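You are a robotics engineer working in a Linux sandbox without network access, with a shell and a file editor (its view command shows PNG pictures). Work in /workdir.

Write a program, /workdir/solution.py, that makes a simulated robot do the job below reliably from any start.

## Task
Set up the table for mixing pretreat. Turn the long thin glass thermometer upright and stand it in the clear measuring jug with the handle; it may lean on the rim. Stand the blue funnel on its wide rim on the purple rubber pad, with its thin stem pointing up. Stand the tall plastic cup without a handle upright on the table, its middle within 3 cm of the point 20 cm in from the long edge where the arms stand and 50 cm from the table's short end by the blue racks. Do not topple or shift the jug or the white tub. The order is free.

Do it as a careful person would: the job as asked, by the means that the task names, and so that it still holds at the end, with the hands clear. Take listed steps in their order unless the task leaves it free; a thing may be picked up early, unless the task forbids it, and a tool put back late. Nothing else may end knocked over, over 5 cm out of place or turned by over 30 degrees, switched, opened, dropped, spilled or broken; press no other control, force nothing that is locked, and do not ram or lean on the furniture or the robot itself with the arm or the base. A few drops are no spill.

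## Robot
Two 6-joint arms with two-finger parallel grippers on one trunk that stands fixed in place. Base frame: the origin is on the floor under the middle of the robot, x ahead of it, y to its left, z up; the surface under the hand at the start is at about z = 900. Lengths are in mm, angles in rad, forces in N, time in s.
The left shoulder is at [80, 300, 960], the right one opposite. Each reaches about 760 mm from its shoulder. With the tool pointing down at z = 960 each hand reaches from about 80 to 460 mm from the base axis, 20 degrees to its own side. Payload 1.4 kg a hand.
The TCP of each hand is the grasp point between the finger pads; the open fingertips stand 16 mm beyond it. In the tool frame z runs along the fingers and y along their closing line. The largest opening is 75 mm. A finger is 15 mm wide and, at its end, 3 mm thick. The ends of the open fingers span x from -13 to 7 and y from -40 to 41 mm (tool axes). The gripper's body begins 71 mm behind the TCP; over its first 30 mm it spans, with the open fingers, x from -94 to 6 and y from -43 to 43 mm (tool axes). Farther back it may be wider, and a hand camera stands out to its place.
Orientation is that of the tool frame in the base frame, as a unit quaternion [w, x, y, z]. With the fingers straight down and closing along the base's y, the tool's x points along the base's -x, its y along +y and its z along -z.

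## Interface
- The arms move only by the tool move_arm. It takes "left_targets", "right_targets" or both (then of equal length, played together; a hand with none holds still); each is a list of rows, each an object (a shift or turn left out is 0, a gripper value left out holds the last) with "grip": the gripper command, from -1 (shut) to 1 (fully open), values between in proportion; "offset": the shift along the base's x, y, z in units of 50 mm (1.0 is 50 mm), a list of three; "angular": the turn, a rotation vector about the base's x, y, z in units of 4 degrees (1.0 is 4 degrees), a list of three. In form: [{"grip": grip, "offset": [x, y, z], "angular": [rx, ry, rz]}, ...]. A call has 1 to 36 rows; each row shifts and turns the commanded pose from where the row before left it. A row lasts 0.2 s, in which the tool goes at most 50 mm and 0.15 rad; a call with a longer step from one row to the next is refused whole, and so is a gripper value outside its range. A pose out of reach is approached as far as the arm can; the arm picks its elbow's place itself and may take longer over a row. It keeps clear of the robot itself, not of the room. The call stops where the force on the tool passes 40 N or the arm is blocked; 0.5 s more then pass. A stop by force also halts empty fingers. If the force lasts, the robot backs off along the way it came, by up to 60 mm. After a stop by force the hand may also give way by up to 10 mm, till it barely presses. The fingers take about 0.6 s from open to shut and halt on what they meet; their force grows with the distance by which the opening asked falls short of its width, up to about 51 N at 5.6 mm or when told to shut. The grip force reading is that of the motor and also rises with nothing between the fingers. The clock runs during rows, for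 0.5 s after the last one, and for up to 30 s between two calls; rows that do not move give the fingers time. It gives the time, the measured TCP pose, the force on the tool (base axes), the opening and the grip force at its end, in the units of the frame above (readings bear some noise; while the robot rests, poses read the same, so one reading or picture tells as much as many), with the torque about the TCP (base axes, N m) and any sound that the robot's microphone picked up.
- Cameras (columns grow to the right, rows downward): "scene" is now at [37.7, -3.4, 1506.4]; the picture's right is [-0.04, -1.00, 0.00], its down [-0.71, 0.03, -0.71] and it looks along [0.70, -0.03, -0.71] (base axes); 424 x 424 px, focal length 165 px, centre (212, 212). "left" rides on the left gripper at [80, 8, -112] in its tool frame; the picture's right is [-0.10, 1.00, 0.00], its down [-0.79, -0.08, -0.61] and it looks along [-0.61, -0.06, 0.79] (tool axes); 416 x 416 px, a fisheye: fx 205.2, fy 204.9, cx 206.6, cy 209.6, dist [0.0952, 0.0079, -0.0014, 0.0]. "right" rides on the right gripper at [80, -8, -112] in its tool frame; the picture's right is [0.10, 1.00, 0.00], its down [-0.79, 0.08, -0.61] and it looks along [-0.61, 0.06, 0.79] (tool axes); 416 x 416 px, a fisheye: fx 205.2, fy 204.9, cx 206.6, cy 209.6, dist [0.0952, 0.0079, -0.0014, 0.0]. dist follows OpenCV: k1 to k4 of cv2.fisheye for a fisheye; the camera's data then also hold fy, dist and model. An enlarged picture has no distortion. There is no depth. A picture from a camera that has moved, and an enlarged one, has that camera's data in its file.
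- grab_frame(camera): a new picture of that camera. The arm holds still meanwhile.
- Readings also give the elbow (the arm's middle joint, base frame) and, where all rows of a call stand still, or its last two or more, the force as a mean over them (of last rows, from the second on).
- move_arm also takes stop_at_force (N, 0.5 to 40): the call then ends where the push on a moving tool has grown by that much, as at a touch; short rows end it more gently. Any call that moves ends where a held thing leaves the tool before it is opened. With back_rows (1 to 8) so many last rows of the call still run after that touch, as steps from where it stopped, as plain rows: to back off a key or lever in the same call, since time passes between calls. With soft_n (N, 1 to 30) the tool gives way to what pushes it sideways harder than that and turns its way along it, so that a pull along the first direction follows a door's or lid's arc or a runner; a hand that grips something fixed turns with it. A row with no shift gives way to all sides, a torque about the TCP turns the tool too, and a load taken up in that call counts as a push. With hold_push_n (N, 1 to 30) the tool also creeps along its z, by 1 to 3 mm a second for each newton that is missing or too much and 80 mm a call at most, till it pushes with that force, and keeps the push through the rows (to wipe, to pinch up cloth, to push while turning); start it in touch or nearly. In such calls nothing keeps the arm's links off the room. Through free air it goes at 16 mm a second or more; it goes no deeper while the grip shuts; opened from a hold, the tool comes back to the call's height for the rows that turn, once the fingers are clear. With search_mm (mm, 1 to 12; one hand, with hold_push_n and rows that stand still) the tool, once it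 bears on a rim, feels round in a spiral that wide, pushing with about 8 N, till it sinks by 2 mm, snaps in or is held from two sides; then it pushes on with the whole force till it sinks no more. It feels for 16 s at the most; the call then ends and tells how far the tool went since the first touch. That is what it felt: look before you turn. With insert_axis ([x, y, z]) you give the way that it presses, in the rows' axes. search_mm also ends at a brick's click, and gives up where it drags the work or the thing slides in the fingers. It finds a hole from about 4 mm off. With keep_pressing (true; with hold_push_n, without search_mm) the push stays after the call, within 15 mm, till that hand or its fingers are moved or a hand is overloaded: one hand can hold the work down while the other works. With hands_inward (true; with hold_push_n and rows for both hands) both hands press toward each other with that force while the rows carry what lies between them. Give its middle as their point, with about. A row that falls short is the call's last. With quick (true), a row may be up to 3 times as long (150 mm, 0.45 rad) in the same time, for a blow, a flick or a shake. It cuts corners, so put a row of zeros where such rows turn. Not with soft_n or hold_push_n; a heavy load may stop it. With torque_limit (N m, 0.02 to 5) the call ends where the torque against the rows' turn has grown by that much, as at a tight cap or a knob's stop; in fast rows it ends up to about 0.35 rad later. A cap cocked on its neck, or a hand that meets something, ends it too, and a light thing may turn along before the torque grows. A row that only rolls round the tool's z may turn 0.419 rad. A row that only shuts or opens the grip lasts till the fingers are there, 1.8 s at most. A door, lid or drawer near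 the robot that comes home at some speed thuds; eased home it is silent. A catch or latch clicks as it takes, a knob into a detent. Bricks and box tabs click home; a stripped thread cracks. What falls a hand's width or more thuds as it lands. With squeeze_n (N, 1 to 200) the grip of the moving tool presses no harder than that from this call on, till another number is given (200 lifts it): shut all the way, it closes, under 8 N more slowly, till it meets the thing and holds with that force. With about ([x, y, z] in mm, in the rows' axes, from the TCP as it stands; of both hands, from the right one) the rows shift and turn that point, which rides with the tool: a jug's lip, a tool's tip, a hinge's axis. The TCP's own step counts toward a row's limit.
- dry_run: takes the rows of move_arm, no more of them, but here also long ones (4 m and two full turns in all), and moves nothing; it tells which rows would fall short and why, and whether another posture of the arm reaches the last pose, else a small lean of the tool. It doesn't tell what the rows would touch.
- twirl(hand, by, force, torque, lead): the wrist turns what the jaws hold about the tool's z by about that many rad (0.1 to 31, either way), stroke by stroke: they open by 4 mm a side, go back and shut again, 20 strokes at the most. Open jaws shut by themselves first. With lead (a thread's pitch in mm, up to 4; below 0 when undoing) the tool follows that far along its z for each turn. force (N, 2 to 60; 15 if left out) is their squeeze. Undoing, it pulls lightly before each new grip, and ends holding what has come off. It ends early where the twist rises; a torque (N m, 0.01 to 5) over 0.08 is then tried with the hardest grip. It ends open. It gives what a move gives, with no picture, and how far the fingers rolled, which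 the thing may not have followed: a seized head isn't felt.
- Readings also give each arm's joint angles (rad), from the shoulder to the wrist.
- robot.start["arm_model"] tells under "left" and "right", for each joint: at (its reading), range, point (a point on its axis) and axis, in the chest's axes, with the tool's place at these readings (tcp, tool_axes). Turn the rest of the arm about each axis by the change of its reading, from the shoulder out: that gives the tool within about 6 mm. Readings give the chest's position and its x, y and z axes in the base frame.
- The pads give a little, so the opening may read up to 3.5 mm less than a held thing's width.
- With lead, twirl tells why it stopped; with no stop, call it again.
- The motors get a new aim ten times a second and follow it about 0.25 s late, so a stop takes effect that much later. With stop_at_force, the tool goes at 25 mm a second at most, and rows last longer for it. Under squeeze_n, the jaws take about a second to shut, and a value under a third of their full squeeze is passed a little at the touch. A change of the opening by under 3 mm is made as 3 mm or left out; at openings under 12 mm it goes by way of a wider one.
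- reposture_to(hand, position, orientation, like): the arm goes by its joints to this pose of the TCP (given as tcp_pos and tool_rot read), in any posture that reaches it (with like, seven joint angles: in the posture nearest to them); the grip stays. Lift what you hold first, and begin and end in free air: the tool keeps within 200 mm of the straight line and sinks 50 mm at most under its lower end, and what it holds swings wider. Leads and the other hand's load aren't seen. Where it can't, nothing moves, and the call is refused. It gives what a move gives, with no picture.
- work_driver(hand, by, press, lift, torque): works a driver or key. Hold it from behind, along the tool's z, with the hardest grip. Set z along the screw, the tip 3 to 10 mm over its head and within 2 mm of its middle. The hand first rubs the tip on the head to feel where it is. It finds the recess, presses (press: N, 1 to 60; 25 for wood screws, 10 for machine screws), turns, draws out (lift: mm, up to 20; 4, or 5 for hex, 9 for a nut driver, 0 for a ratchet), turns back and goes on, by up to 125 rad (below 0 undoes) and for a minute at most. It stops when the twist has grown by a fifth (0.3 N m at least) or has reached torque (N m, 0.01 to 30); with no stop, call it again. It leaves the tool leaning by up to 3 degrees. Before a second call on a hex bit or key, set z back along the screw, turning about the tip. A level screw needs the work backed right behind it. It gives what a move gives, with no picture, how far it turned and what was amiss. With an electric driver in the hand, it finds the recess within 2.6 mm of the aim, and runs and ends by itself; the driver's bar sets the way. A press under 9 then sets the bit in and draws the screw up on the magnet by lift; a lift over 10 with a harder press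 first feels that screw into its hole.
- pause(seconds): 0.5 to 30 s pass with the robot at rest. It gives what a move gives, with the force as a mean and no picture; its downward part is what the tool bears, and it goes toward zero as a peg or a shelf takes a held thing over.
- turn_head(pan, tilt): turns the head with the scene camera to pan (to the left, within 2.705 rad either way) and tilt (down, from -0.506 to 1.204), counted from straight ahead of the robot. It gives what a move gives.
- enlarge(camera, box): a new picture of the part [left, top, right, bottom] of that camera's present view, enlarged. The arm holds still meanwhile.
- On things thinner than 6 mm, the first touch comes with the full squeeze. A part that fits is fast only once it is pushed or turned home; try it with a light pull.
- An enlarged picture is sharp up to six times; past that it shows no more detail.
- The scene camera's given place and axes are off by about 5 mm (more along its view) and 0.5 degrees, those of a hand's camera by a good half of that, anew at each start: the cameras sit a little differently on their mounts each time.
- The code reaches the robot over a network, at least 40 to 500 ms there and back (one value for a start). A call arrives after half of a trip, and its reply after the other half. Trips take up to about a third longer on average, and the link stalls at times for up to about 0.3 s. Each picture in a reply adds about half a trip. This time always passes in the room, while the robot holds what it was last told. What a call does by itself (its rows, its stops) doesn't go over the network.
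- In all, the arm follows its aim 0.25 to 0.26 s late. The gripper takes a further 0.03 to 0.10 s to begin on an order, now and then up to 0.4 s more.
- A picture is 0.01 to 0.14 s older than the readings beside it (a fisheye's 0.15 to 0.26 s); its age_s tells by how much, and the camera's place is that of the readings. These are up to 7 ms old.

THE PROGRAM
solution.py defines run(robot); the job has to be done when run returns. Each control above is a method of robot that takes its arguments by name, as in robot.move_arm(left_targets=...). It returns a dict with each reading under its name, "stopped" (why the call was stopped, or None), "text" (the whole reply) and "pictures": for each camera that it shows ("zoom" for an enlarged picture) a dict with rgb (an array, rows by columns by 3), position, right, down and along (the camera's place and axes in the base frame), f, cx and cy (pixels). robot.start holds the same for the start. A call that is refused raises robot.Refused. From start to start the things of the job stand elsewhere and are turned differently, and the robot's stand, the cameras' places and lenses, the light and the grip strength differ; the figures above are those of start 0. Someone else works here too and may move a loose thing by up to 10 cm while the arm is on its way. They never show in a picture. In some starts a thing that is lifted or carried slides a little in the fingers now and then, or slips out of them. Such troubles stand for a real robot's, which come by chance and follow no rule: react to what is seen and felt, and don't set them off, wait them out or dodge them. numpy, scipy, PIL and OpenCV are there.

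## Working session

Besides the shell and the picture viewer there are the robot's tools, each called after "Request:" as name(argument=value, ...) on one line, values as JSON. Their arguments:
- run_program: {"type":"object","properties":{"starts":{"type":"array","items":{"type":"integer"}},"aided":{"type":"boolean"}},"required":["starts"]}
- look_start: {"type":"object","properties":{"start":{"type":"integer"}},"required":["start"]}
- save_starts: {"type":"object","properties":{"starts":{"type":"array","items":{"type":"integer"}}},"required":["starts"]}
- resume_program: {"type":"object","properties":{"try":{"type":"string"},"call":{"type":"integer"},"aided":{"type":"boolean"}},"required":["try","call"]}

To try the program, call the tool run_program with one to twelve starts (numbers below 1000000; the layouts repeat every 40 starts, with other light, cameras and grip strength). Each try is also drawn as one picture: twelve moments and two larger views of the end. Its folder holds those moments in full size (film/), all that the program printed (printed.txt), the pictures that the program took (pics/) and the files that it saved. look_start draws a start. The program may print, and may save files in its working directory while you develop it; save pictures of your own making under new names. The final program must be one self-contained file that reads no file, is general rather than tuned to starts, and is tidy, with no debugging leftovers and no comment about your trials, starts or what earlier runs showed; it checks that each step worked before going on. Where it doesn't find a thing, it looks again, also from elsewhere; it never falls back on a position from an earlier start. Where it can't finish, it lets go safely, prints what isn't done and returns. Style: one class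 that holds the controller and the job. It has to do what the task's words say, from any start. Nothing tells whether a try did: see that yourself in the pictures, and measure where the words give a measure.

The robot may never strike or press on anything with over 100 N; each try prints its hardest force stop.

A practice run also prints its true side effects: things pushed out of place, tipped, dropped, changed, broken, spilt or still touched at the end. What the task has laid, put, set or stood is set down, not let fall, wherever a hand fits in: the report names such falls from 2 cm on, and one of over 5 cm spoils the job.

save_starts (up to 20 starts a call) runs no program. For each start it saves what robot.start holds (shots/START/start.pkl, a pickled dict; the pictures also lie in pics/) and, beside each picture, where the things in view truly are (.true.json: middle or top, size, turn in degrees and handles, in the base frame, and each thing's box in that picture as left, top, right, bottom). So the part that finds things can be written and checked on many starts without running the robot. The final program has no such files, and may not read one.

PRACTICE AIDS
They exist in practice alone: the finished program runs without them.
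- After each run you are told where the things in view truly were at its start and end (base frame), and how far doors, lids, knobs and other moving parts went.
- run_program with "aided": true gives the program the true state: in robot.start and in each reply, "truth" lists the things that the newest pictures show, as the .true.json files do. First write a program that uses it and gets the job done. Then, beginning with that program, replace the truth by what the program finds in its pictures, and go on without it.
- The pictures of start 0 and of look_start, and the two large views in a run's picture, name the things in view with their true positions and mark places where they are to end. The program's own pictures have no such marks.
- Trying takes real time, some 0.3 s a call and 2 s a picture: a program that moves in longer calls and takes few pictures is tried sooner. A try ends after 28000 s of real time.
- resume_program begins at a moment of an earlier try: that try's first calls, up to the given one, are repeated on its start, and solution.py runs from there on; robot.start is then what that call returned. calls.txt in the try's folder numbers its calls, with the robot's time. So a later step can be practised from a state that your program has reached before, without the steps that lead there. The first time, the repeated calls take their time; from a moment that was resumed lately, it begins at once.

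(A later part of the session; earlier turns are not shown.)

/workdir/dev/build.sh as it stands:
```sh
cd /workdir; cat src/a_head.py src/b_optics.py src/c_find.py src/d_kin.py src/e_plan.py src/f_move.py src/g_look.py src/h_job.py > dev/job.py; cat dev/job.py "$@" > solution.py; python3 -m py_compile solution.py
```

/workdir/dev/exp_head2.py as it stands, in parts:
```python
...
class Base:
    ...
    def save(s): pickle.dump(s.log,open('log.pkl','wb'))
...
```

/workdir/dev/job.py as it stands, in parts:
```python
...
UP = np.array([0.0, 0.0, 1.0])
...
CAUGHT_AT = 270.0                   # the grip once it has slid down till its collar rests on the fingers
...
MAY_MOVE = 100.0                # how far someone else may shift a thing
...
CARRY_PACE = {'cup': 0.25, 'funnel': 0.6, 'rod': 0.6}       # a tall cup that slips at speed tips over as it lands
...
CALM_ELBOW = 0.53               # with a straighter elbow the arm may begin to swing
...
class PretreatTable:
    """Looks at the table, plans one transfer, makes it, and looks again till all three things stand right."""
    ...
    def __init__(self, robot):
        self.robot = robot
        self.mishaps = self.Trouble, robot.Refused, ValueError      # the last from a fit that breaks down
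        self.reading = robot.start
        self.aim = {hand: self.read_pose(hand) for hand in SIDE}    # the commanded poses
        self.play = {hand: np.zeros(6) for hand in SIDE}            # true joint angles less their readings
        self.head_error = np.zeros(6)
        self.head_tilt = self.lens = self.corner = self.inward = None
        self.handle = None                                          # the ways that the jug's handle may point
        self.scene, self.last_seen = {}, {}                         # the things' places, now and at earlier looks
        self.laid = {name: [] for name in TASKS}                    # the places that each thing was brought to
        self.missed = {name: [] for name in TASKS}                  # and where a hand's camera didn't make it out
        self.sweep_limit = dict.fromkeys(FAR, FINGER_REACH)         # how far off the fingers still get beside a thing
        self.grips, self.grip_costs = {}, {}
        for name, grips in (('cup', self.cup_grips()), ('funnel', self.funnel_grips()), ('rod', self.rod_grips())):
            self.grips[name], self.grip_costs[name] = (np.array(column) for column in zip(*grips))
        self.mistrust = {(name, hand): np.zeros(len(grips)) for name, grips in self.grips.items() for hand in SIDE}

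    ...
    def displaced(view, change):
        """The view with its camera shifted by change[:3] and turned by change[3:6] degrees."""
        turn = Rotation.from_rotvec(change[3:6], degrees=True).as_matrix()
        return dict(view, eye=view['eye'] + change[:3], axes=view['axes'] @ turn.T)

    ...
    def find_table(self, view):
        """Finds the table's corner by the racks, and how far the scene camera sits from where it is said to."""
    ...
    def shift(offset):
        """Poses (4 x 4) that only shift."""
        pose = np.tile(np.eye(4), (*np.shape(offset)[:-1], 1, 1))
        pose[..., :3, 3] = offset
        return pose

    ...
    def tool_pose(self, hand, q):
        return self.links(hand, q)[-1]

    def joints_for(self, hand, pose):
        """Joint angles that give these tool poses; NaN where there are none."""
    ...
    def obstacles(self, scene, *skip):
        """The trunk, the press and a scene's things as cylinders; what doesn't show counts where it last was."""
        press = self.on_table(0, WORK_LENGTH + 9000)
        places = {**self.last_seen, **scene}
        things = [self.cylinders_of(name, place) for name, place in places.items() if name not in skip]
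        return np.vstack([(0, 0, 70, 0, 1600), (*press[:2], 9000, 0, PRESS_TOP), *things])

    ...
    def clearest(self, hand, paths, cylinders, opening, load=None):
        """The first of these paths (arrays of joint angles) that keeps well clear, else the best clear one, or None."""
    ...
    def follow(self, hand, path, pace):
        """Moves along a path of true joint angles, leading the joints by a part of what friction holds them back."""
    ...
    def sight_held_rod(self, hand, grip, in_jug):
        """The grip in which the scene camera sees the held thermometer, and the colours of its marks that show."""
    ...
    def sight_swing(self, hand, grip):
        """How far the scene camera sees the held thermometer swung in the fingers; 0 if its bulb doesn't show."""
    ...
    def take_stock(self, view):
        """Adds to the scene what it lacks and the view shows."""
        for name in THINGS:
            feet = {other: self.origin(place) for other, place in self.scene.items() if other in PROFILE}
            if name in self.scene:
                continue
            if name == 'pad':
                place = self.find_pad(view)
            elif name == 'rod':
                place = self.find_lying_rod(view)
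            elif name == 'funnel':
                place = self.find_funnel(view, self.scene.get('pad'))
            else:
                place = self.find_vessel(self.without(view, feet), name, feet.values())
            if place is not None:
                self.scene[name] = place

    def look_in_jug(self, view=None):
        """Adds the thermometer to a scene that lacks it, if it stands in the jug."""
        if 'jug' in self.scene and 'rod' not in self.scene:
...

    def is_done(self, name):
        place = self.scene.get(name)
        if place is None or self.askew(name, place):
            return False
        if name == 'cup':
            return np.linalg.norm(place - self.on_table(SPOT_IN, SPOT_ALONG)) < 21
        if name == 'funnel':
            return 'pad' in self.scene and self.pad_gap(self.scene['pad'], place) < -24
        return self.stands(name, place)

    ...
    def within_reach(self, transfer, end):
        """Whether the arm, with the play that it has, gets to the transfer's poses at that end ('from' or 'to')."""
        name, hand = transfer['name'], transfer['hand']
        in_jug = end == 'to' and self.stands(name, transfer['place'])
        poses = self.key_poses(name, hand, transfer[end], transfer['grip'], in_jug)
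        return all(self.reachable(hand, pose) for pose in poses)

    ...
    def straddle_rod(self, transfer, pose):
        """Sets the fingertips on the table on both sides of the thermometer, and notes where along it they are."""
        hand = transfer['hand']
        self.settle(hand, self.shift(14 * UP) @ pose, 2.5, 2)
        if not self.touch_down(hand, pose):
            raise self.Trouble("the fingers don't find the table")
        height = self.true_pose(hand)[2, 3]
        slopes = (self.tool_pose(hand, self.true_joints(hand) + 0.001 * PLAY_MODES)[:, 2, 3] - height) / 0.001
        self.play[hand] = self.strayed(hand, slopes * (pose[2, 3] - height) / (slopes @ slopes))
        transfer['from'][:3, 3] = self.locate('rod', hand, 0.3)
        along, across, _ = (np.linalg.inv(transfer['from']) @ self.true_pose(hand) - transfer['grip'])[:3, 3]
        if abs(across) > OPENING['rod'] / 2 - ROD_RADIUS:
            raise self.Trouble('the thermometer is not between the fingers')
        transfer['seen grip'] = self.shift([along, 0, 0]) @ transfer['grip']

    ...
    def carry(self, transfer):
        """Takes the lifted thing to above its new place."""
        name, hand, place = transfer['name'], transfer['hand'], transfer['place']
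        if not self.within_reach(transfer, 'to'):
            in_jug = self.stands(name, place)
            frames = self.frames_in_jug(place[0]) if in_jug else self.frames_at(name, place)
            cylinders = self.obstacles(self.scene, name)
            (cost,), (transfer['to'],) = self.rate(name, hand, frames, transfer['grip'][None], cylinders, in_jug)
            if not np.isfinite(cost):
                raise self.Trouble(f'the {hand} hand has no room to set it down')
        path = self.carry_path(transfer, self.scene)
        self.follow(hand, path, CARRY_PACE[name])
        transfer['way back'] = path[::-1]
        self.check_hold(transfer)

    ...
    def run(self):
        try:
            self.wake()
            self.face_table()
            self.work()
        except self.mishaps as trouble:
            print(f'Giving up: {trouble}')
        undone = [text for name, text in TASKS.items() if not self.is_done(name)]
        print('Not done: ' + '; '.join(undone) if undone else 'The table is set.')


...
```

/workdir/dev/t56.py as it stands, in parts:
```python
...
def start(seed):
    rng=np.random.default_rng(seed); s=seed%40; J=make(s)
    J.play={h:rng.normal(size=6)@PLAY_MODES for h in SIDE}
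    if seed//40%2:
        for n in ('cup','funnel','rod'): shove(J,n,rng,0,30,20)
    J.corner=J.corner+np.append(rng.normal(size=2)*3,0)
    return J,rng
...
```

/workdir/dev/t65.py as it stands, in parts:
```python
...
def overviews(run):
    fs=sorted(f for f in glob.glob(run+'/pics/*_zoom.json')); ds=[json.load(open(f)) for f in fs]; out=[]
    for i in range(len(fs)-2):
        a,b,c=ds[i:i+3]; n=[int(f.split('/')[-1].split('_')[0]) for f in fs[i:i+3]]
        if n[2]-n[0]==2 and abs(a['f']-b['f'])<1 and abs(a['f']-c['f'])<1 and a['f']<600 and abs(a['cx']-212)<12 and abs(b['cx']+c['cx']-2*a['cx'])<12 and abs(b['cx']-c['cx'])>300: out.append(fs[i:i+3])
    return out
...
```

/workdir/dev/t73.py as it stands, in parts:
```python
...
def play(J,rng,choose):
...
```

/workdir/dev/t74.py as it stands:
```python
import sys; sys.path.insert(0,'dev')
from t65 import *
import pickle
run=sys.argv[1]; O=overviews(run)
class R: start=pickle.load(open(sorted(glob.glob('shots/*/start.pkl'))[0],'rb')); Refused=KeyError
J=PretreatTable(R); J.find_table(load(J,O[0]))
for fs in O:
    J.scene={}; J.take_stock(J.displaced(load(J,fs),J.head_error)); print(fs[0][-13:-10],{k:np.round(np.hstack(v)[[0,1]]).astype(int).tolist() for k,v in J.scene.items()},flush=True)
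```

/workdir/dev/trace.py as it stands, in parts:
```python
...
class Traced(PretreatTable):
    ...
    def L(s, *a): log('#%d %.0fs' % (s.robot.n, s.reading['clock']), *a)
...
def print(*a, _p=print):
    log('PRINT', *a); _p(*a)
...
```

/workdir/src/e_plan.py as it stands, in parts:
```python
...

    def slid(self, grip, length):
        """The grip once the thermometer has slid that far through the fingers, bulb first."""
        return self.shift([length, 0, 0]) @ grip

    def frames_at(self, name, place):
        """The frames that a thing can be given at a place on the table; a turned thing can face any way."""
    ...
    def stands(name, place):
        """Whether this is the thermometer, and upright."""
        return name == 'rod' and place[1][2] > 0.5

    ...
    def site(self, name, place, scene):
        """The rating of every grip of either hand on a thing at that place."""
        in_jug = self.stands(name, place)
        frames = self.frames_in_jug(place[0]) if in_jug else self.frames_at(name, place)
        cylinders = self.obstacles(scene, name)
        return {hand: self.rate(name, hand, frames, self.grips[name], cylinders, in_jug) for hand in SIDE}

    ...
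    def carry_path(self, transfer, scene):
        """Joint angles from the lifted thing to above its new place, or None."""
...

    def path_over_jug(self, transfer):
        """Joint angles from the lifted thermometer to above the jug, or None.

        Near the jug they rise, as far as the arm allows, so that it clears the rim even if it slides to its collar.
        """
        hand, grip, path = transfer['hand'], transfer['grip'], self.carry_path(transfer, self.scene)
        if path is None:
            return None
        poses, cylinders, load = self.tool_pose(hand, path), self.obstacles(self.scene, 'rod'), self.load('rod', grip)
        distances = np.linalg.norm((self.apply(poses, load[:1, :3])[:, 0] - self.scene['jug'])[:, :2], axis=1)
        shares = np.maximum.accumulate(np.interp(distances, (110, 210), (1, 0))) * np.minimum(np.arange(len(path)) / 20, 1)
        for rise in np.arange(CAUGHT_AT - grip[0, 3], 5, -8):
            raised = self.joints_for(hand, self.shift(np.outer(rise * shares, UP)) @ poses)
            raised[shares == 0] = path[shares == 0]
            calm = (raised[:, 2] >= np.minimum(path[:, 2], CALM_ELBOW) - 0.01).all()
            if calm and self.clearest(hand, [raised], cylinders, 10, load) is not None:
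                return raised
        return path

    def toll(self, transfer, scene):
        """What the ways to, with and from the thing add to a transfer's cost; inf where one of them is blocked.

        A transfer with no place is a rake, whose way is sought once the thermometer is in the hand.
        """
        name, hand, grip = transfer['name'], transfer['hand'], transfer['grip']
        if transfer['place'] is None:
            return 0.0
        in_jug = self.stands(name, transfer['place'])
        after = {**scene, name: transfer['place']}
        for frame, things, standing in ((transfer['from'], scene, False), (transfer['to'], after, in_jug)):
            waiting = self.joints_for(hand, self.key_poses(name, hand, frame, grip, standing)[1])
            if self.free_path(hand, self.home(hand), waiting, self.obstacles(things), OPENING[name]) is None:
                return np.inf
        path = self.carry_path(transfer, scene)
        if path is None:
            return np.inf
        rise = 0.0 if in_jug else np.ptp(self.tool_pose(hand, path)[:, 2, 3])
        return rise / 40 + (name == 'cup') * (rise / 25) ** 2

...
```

```bash
cd /workdir && grep -n "CALM_ELBOW" src/*.py; python3 - <<'E'
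def sub(f,a,b):
    s=open(f).read(); assert s.count(a)==1,(f,a,s.count(a)); open(f,'w').write(s.replace(a,b))
s=open('src/e_plan.py').read()
a=s.index('    def path_over_jug'); b=s.index('    def toll(')
s=s[:a]+'''    def path_over_jug(self, transfer):
        """Joint angles from the lifted thermometer to above the jug, or None.

        Near the jug they rise, as far as the arm allows, so that it clears the rim even if it slides to its collar.
        """
        hand, grip, path = transfer['hand'], transfer['grip'], self.carry_path(transfer, self.scene)
        if path is None:
            return None
        poses, cylinders, load = self.tool_pose(hand, path), self.obstacles(self.scene, 'rod'), self.load('rod', grip)
        distances = np.linalg.norm(((poses @ np.linalg.inv(grip))[:, :3, 3] - self.scene['jug'])[:, :2], axis=1)
        shares = np.maximum.accumulate(np.interp(distances, (110, 210), (1, 0)))
        shares = np.minimum(shares, np.linspace(0, 4, len(path)))
        least_bend = np.minimum(path[:, 2] - 0.01, CALM_ELBOW + 0.04 + max(self.play[hand][2], 0))
        for rise in np.arange(CAUGHT_AT - grip[0, 3], 5, -8):
            raised = self.joints_for(hand, self.shift(np.outer(rise * shares, UP)) @ poses)
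            raised[shares == 0] = path[shares == 0]
            if (raised[:, 2] > least_bend).all() and self.clearest(hand, [raised], cylinders, 10, load) is not None:
                return raised
        return path

'''+s[b:]
open('src/e_plan.py','w').write(s)
sub('src/e_plan.py','''    def slid(self, grip, length):
        """The grip once the thermometer has slid that far through the fingers, bulb first."""
        return self.shift([length, 0, 0]) @ grip

''','')
sub('src/h_job.py','''        hand = transfer['hand']
        grip, marks = self.sight_held_rod(hand, transfer['seen grip'], False)
        if 'red' not in marks and (swing := self.sight_swing(hand, transfer['seen grip'])):
''','''        hand, before = transfer['hand'], transfer['seen grip']
        grip, marks = self.sight_held_rod(hand, before, False)
        if 'red' not in marks or grip[0, 3] > before[0, 3] + 18:
            slid, slid_marks = self.sight_held_rod(hand, self.shift([CAUGHT_AT - before[0, 3], 0, 0]) @ before, False)
            if len(slid_marks) == 2 and slid[0, 3] > CAUGHT_AT - 12:
                grip, marks = slid, slid_marks
        if 'red' not in marks and (swing := self.sight_swing(hand, before)):
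''')
sub('src/h_job.py','''        if not self.within_reach(transfer, 'to'):
            in_jug = self.stands(name, place)
''','''        in_jug = self.stands(name, place)
        if not self.within_reach(transfer, 'to'):
''')
sub('src/h_job.py','''        path = self.carry_path(transfer, self.scene)
        self.follow(hand, path, CARRY_PACE[name])''','''        path = self.path_over_jug(transfer) if in_jug else self.carry_path(transfer, self.scene)
        self.follow(hand, path, CARRY_PACE[name])''')
sub('src/h_job.py','''        print('Not done: ' + '; '.join(undone) if undone else 'The table is set.')
''','''        undone += [f'the {name} is no longer where it stood' for name in ('jug', 'tub') if self.has_shifted(name)]
        print('Not done: ' + '; '.join(undone) if undone else 'The table is set.')
''')
sub('src/g_look.py','''            if place is not None:
                self.scene[name] = place

    def look_in_jug''','''            if place is not None:
                self.scene[name] = place
                self.first_seen.setdefault(name, place)

    def look_in_jug''')
sub('src/g_look.py','''    def is_done(self, name):''','''    def has_shifted(self, name):
        return name in self.scene and np.linalg.norm(self.scene[name] - self.first_seen[name]) > 25

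    def is_done(self, name):''')
sub('src/a_head.py','''        self.scene, self.last_seen = {}, {}                         # the things' places, now and at earlier looks
''','''        self.scene, self.last_seen, self.first_seen = {}, {}, {}    # the things' places, now and at earlier looks
''')
E
sh dev/build.sh; cp clean_091.py solution.py; diff dev/job.py clean_091.py | head -120; awk 'length>120' dev/job.py
cat > dev/t79.py <<'E'
import sys; sys.path.insert(0,'dev')
from t65 import *
import pickle
from multiprocessing import Pool
class R: start=pickle.load(open(sorted(glob.glob('shots/*/start.pkl'))[0],'rb')); Refused=KeyError
def one(run):
    O=overviews(run); J=PretreatTable(R)
    if not J.find_table(load(J,O[0])): return run+' no table'
    for fs in (O[0],O[-1]):
        J.scene={}; J.take_stock(J.displaced(load(J,fs),J.head_error))
    return run+' '+' '.join('%s %s'%(n,'%.0f'%np.linalg.norm(J.scene[n]-J.first_seen[n]) if n in J.scene else '-') for n in ('jug','tub'))
if __name__=='__main__':
    with Pool(2) as p:
        for r in p.imap(one,sys.argv[1:]): print(r[5:],flush=True)
E
time OMP_NUM_THREADS=1 timeout 500 python3 dev/t79.py runs/09[1-4]_* | paste - - -
```

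```text
src/a_head.py:75:CALM_ELBOW = 0.53               # with a straighter elbow the arm may begin to swing
src/e_plan.py:203:            calm = (raised[:, 2] >= np.minimum(path[:, 2], CALM_ELBOW) - 0.01).all()
src/e_plan.py:334:                    worth *= 1.0 if (q - self.play[hand])[:, 2].min() > CALM_ELBOW else 0.5
38d37
< CAUGHT_AT = 270.0                   # the grip once it has slid down till its collar rests on the fingers
100c99
<         self.scene, self.last_seen, self.first_seen = {}, {}, {}    # the things' places, now and at earlier looks
---
>         self.scene, self.last_seen = {}, {}                         # the things' places, now and at earlier looks
999,1018d997
<     def path_over_jug(self, transfer):
<         """Joint angles from the lifted thermometer to above the jug, or None.
< 
<         Near the jug they rise, as far as the arm allows, so that it clears the rim even if it slides to its collar.
<         """
<         hand, grip, path = transfer['hand'], transfer['grip'], self.carry_path(transfer, self.scene)
<         if path is None:
<             return None
<         poses, cylinders, load = self.tool_pose(hand, path), self.obstacles(self.scene, 'rod'), self.load('rod', grip)
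<         distances = np.linalg.norm(((poses @ np.linalg.inv(grip))[:, :3, 3] - self.scene['jug'])[:, :2], axis=1)
<         shares = np.maximum.accumulate(np.interp(distances, (110, 210), (1, 0)))
<         shares = np.minimum(shares, np.linspace(0, 4, len(path)))
<         least_bend = np.minimum(path[:, 2] - 0.01, CALM_ELBOW + 0.04 + max(self.play[hand][2], 0))
<         for rise in np.arange(CAUGHT_AT - grip[0, 3], 5, -8):
<             raised = self.joints_for(hand, self.shift(np.outer(rise * shares, UP)) @ poses)
<             raised[shares == 0] = path[shares == 0]
<             if (raised[:, 2] > least_bend).all() and self.clearest(hand, [raised], cylinders, 10, load) is not None:
<                 return raised
<         return path
< 
1612d1590
<                 self.first_seen.setdefault(name, place)
1657,1659d1634
<     def has_shifted(self, name):
<         return name in self.scene and np.linalg.norm(self.scene[name] - self.first_seen[name]) > 25
< 
1784,1790c1759,1761
<         hand, before = transfer['hand'], transfer['seen grip']
<         grip, marks = self.sight_held_rod(hand, before, False)
<         if 'red' not in marks or grip[0, 3] > before[0, 3] + 18:
<             slid, slid_marks = self.sight_held_rod(hand, self.shift([CAUGHT_AT - before[0, 3], 0, 0]) @ before, False)
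<             if len(slid_marks) == 2 and slid[0, 3] > CAUGHT_AT - 12:
<                 grip, marks = slid, slid_marks
<         if 'red' not in marks and (swing := self.sight_swing(hand, before)):
---
>         hand = transfer['hand']
>         grip, marks = self.sight_held_rod(hand, transfer['seen grip'], False)
>         if 'red' not in marks and (swing := self.sight_swing(hand, transfer['seen grip'])):
1799d1769
<         in_jug = self.stands(name, place)
1800a1771
>             in_jug = self.stands(name, place)
1806c1777
<         path = self.path_over_jug(transfer) if in_jug else self.carry_path(transfer, self.scene)
---
>         path = self.carry_path(transfer, self.scene)
2052d2022
<         undone += [f'the {name} is no longer where it stood' for name in ('jug', 'tub') if self.has_shifted(name)]
091_start6173 jug 0 tub 0	091_start6174 jug 0 tub 0	091_start6175 jug 0 tub 0
091_start6176 jug 0 tub 3	091_start6177 jug 0 tub 0	091_start6178 jug 0 tub 0
091_start6179 jug 0 tub 1	091_start6180 jug 0 tub 1	091_start6181 jug 0 tub 0
091_start6182 jug 0 tub 0	092_start6183 jug 0 tub 0	092_start6184 jug 0 tub 18
092_start6185 jug 0 tub 0	092_start6186 jug 0 tub 1	092_start6187 jug 0 tub 0
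092_start6188 jug 0 tub 1	092_start6189 jug 0 tub 1	092_start6190 jug 0 tub 0
092_start6191 jug 0 tub 0	092_start6192 jug 0 tub 0	093_start6193 jug 1 tub 0
093_start6194 jug 0 tub 0	093_start6195 jug 0 tub 491	093_start6196 jug 0 tub 0
093_start6197 jug 0 tub 0	093_start6198 jug 58 tub 11	093_start6199 jug 0 tub 0
093_start6200 jug 0 tub 0	093_start6201 jug 0 tub 1	093_start6202 jug 0 tub 0
094_start6203 jug 0 tub 0	094_start6204 jug 0 tub 1	094_start6205 jug 0 tub 0
094_start6206 jug 0 tub 0	094_start6207 jug 0 tub 1	094_start6208 jug 0 tub 6
094_start6209 jug 0 tub 0	094_start6210 jug 0 tub 2	094_start6211 jug 0 tub 0
094_start6212 jug 0 tub 0		
real	1m11.017s
user	2m7.527s
sys	0m9.943s
```

```bash
cd /workdir && python3 dev/t74.py runs/093_start6195; python3 - <<'E'
import sys; sys.path.insert(0,'dev')
from t65 import *
O=overviews('runs/093_start6195'); J=PretreatTable.__new__(PretreatTable)
ims=[(load(J,fs)['rgb']-12).clip(0,255).astype(np.uint8) for fs in (O[0],O[-1])]
Image.fromarray(np.vstack(ims)).save('dev/v6195.png')
E
grep -n "def find_vessel" -A28 src/c_find.py
```

```text
011 {'pad': [557, 277], 'rod': [626, -245], 'funnel': [742, -91], 'cup': [721, 115], 'jug': [420, -353], 'tub': [899, -145]}
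026 {'pad': [557, 277], 'rod': [626, -245], 'funnel': [742, -91], 'cup': [721, 115], 'jug': [420, -353], 'tub': [899, -145]}
062 {'pad': [557, 277], 'rod': [590, -134], 'funnel': [742, -91], 'cup': [721, 115], 'jug': [420, -353], 'tub': [899, -145]}
095 {'pad': [557, 277], 'rod': [590, -134], 'funnel': [547, 279], 'cup': [721, 115], 'jug': [420, -353], 'tub': [899, -145]}
109 {'pad': [557, 277], 'rod': [571, -214], 'funnel': [547, 279], 'cup': [721, 115], 'jug': [420, -353], 'tub': [899, -145]}
140 {'pad': [557, 276], 'rod': [571, -214], 'funnel': [547, 279], 'cup': [503, -118], 'jug': [420, -353], 'tub': [411, -96]}
142:    def find_vessel(self, view, name, taken, near=None):
143-        """The foot of the upright cup, jug or tub; it doesn't share a place with any of the feet in taken."""
144-        xs, ys = np.meshgrid(np.arange(25, TABLE_DEPTH - 20, 5), np.arange(25, WORK_LENGTH, 6))
145-        feet = self.on_table(xs.ravel(), ys.ravel())
146-        if near is not None:
147-            feet = feet[np.linalg.norm(feet - near, axis=1) < 130]
148-        for foot in taken:
149-            feet = feet[np.linalg.norm(feet - foot, axis=1) > 70]
150-        merits, leads = self.rank_places(view, name, feet), []
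151-        for _ in range(3):
152-            best = feet[merits.argmax()]
153-            leads.append(self.fit_upright(view, name, best)[0])
154-            merits[np.linalg.norm(feet - best, axis=1) < 30] = -1
155-        merits = self.rank_places(view, name, np.array(leads))
156-        return leads[merits.argmax()] if merits.max() > MIN_MERIT[name] else None
157-
158-    def rank_fallen(self, view, middles, yaw):
159-        """For a cup on its side with its mouth at that yaw: the best merit of its outline, and its place then."""
160-        axis, feet = np.cos(CUP_TAPER) * self.heading(yaw) + np.sin(CUP_TAPER) * UP, middles - 70 * self.heading(yaw)
161-        axes = self.frames_at('cup', (feet[0], axis))[0, :3, :3]
162-        merits = self.rank_places(dict(view, eye=view['eye'] @ axes, axes=view['axes'] @ axes), 'cup', feet @ axes)
163-        return merits.max(), (feet[merits.argmax()], axis)
164-
165-    def find_fallen_cup(self, view):
166-        """The foot and the axis of the cup, where it lies on its side as a grey patch on the table."""
167-        shade = self.tint(view).mean(-1)
168-        grey = (shade < -0.07) & (shade > -0.9) & ~view['hidden']
169-        share = cv2.GaussianBlur(grey.astype(np.float32), (0, 0), view['focal'][0] / 45)
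170-        spots = self.grid(10, 5, FINGER_REACH) + PROFILE['cup'][0][0] * UP
```

View /workdir/dev/v6195.png

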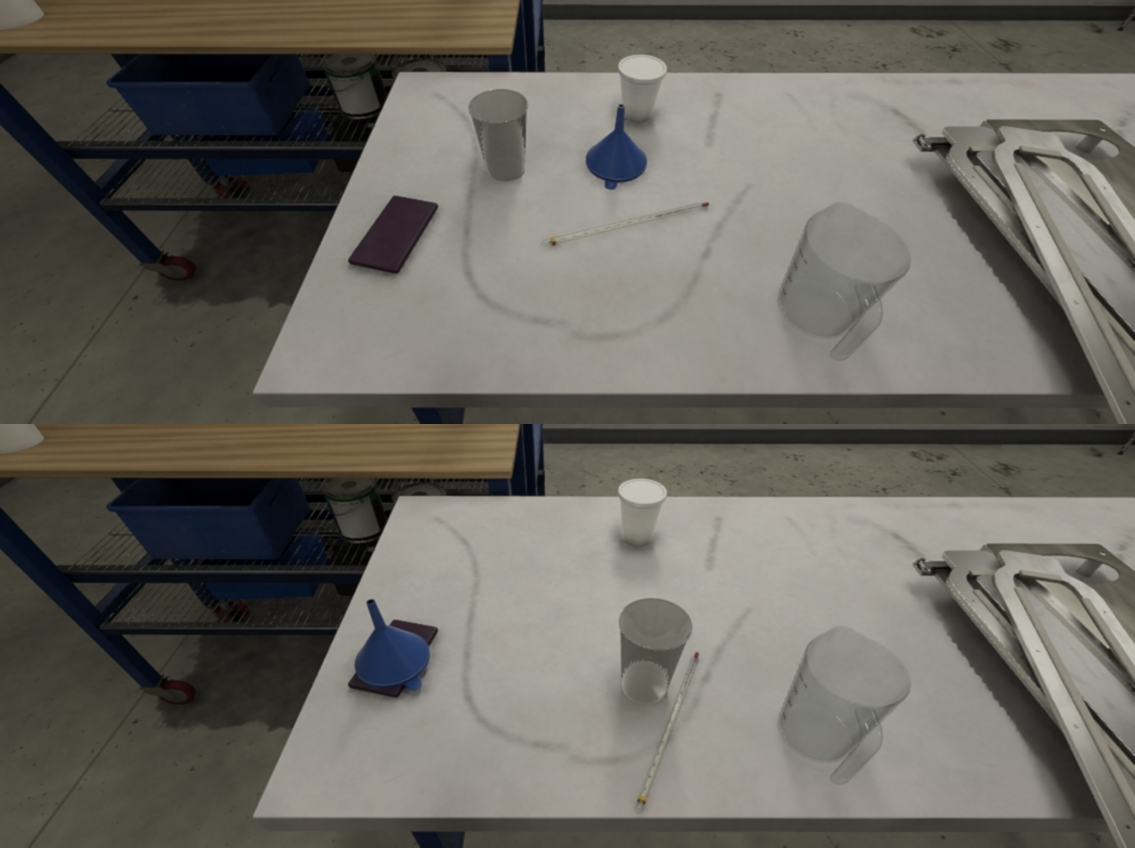

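```bash
cd /workdir && python3 - <<'E'
def sub(f,a,b):
    s=open(f).read(); assert s.count(a)==1,(f,a,s.count(a)); open(f,'w').write(s.replace(a,b))
sub('src/g_look.py','''        return name in self.scene and np.linalg.norm(self.scene[name] - self.first_seen[name]) > 25
''','''        """Whether the jug or the tub shows beside its first place; an outline far from there is taken for a likeness."""
        return name in self.scene and 25 < np.linalg.norm(self.scene[name] - self.first_seen[name]) < 2 * MAY_MOVE
''')
E
cat > dev/hook_slid.py <<'E'


_pick, _over = Traced.pick, Traced.path_over_jug
def _near_collar(s, t):
    if t['name'] != 'rod' or t['place'] is None or not s.stands('rod', t['place']) or getattr(s, 'induced', False):
        return _pick(s, t)
    d = 266 - t['grip'][0, 3]; g = s.shift([d, 0, 0]) @ t['grip']; g0 = t['grip']
    if not (s.within_reach(dict(t, grip=g), 'from') and s.within_reach(dict(t, grip=g), 'to')):
        s.L('  cannot induce'); return _pick(s, t)
    s.induced = True; t['grip'] = g; _pick(s, t)
    if t['grip'] is g:
        t['grip'] = g0; t['seen grip'] = s.shift([-d, 0, 0]) @ t['seen grip']; t['from'] = t['from'] @ s.shift([d, 0, 0]); s.L('  INDUCED slide', d)
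def _logged(s, t):
    p = _over(s, t); e = s.tool_pose(t['hand'], p[-1]) @ np.linalg.inv(t['grip']); s.L('  over jug: end at', e[2, 3] - 900, 'elbow %.2f' % p[-1, 2]); return p
Traced.pick, Traced.path_over_jug = _near_collar, _logged
E
sh dev/build.sh dev/trace.py dev/hook_slid.py; awk 'length>120' dev/job.py
```

```text
        """Whether the jug or the tub shows beside its first place; an outline far from there is taken for a likeness."""
```

Request:
run_program(starts=[6198,4,20,1,24], aided=true)

```text
start 6198: the program ran to its end; ended at 334 s after 153 calls; force stops 0; side effects: none; picture: runs/095_start6198/film.png
truly, at the start (base frame, mm): lab thermometer middle [465.0, -130.0, 905.0], turned -136.0 degrees; measuring jug middle [623.0, -346.0, 972.0], turned -87.0 degrees; funnel middle [672.0, -58.0, 962.0], turned -76.0 degrees; rubber pad middle [473.0, 273.0, 906.0], turned -75.0 degrees; plastic cup middle [719.0, 194.0, 970.0], turned 91.0 degrees; white ink tub middle [889.0, -4.0, 954.0], turned -144.0 degrees; sleeve hoop middle [427.0, -654.0, 989.0], turned -16.0 degrees; sleeve hoop middle [443.0, -660.0, 974.0], turned 0.0 degrees; bar clamp middle [322.0, -854.0, 791.0], turned 0.0 degrees
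truly, at the end (base frame, mm): lab thermometer middle [593.0, -304.0, 1029.0], turned 154.0 degrees; measuring jug middle [623.0, -346.0, 972.0], turned -87.0 degrees; funnel middle [473.0, 266.0, 974.0], turned -51.0 degrees; rubber pad middle [473.0, 273.0, 906.0], turned -75.0 degrees; plastic cup middle [493.0, -45.0, 970.0], turned 60.0 degrees; white ink tub middle [889.0, -4.0, 954.0], turned -144.0 degrees; sleeve hoop middle [427.0, -654.0, 989.0], turned -16.0 degrees; sleeve hoop middle [443.0, -660.0, 974.0], turned 0.0 degrees; bar clamp middle [322.0, -854.0, 791.0], turned 0.0 degrees
truly, parts that move: second cuff lock turns from 0 (shut) to 100 (open) degrees: -1 at the start, -1 to -1 on the way, -1 at the end
Moving the rod: the right hand does not see the rod where it was
The table is set.

start 4: the program ran to its end; ended at 211 s after 122 calls; force stops 0; side effects: none; picture: runs/095_start4/film.png
truly, at the start (base frame, mm): lab thermometer middle [401.0, 24.0, 905.0], turned -41.0 degrees; measuring jug middle [418.0, -301.0, 972.0], turned 174.0 degrees; funnel middle [724.0, 66.0, 962.0], turned -31.0 degrees; rubber pad middle [550.0, 225.0, 906.0], turned -104.0 degrees; plastic cup middle [717.0, 353.0, 970.0], turned -21.0 degrees; white table far end top [680.0, -20.0, 900.0], turned 0.0 degrees; white ink tub middle [800.0, 221.0, 954.0], turned 170.0 degrees; sleeve hoop middle [427.0, -604.0, 989.0], turned -16.0 degrees; sleeve hoop middle [443.0, -610.0, 974.0], turned 0.0 degrees; bar clamp middle [322.0, -804.0, 791.0], turned 0.0 degrees; sleeve platen middle [473.0, -809.0, 941.0], turned 0.0 degrees
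truly, at the end (base frame, mm): lab thermometer middle [392.0, -335.0, 1053.0], turned -147.0 degrees; measuring jug middle [418.0, -301.0, 972.0], turned 174.0 degrees; funnel middle [556.0, 218.0, 974.0], turned -21.0 degrees; rubber pad middle [550.0, 225.0, 906.0], turned -104.0 degrees; plastic cup middle [501.0, 1.0, 970.0], turned -52.0 degrees; white table far end top [680.0, -20.0, 900.0], turned 0.0 degrees; white ink tub middle [800.0, 221.0, 954.0], turned 170.0 degrees; sleeve hoop middle [427.0, -604.0, 989.0], turned -16.0 degrees; bar clamp middle [322.0, -804.0, 791.0], turned 0.0 degrees; sleeve hoop middle [443.0, -610.0, 974.0], turned 0.0 degrees
The table is set.

start 20: the program ran to its end; ended at 222 s after 125 calls; force stops 0; side effects: none; picture: runs/095_start20/film.png
truly, at the start (base frame, mm): lab thermometer middle [470.0, -44.0, 905.0], turned 115.0 degrees; measuring jug middle [505.0, -457.0, 972.0], turned -134.0 degrees; funnel middle [647.0, -135.0, 962.0], turned -86.0 degrees; rubber pad middle [430.0, 204.0, 906.0], turned -112.0 degrees; plastic cup middle [714.0, 119.0, 970.0], turned -5.0 degrees; white table far end top [730.0, -170.0, 900.0], turned 0.0 degrees; white ink tub middle [886.0, 42.0, 954.0], turned 163.0 degrees
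truly, at the end (base frame, mm): lab thermometer middle [463.0, -448.0, 1053.0], turned -178.0 degrees; measuring jug middle [505.0, -457.0, 972.0], turned -134.0 degrees; funnel middle [437.0, 199.0, 974.0], turned -50.0 degrees; rubber pad middle [430.0, 204.0, 906.0], turned -112.0 degrees; plastic cup middle [546.0, -153.0, 970.0], turned -30.0 degrees; white table far end top [730.0, -170.0, 900.0], turned 0.0 degrees; white ink tub middle [886.0, 42.0, 954.0], turned 163.0 degrees
The table is set.

start 1: the program ran to its end; ended at 241 s after 126 calls; force stops 0; side effects: none; picture: runs/095_start1/film.png
truly, at the start (base frame, mm): lab thermometer middle [433.0, -57.0, 905.0], turned -91.0 degrees; measuring jug middle [575.0, -323.0, 972.0], turned -55.0 degrees; funnel middle [743.0, 10.0, 962.0], turned 103.0 degrees; rubber pad middle [491.0, 287.0, 906.0], turned -82.0 degrees; plastic cup middle [678.0, 287.0, 970.0], turned 92.0 degrees; white table far end top [780.0, -120.0, 900.0], turned 0.0 degrees; white ink tub middle [951.0, 19.0, 954.0], turned 156.0 degrees
truly, at the end (base frame, mm): lab thermometer middle [536.0, -327.0, 1030.0], turned 175.0 degrees; measuring jug middle [584.0, -325.0, 972.0], turned -53.0 degrees; funnel middle [487.0, 290.0, 974.0], turned 133.0 degrees; rubber pad middle [491.0, 287.0, 906.0], turned -82.0 degrees; plastic cup middle [605.0, -108.0, 970.0], turned 58.0 degrees; white table far end top [780.0, -120.0, 900.0], turned 0.0 degrees; white ink tub middle [951.0, 19.0, 954.0], turned 156.0 degrees
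The table is set.

start 24: the program ran to its end; ended at 372 s after 182 calls; force stops 0; side effects: none; picture: runs/095_start24/film.png
truly, at the start (base frame, mm): lab thermometer middle [463.0, 9.0, 905.0], turned 77.0 degrees; measuring jug middle [662.0, -335.0, 972.0], turned -20.0 degrees; funnel middle [645.0, -52.0, 962.0], turned 96.0 degrees; rubber pad middle [619.0, 329.0, 906.0], turned -60.0 degrees; plastic cup middle [797.0, 325.0, 970.0], turned -170.0 degrees; white table far end top [780.0, -20.0, 900.0], turned 0.0 degrees; white ink tub middle [874.0, -20.0, 954.0], turned -131.0 degrees; sleeve hoop middle [527.0, -604.0, 989.0], turned -16.0 degrees; sleeve hoop middle [543.0, -610.0, 974.0], turned 0.0 degrees
truly, at the end (base frame, mm): lab thermometer middle [606.0, -295.0, 1053.0], turned 145.0 degrees; measuring jug middle [662.0, -335.0, 972.0], turned -20.0 degrees; funnel middle [611.0, 327.0, 974.0], turned 127.0 degrees; rubber pad middle [619.0, 329.0, 906.0], turned -60.0 degrees; plastic cup middle [616.0, -5.0, 970.0], turned -137.0 degrees; white table far end top [780.0, -20.0, 900.0], turned 0.0 degrees; white ink tub middle [874.0, -20.0, 954.0], turned -131.0 degrees
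truly, parts that move: second cuff lock turns from 0 (shut) to 100 (open) degrees: -1 at the start, -1 to -1 on the way, -1 at the end
The table is set.
```

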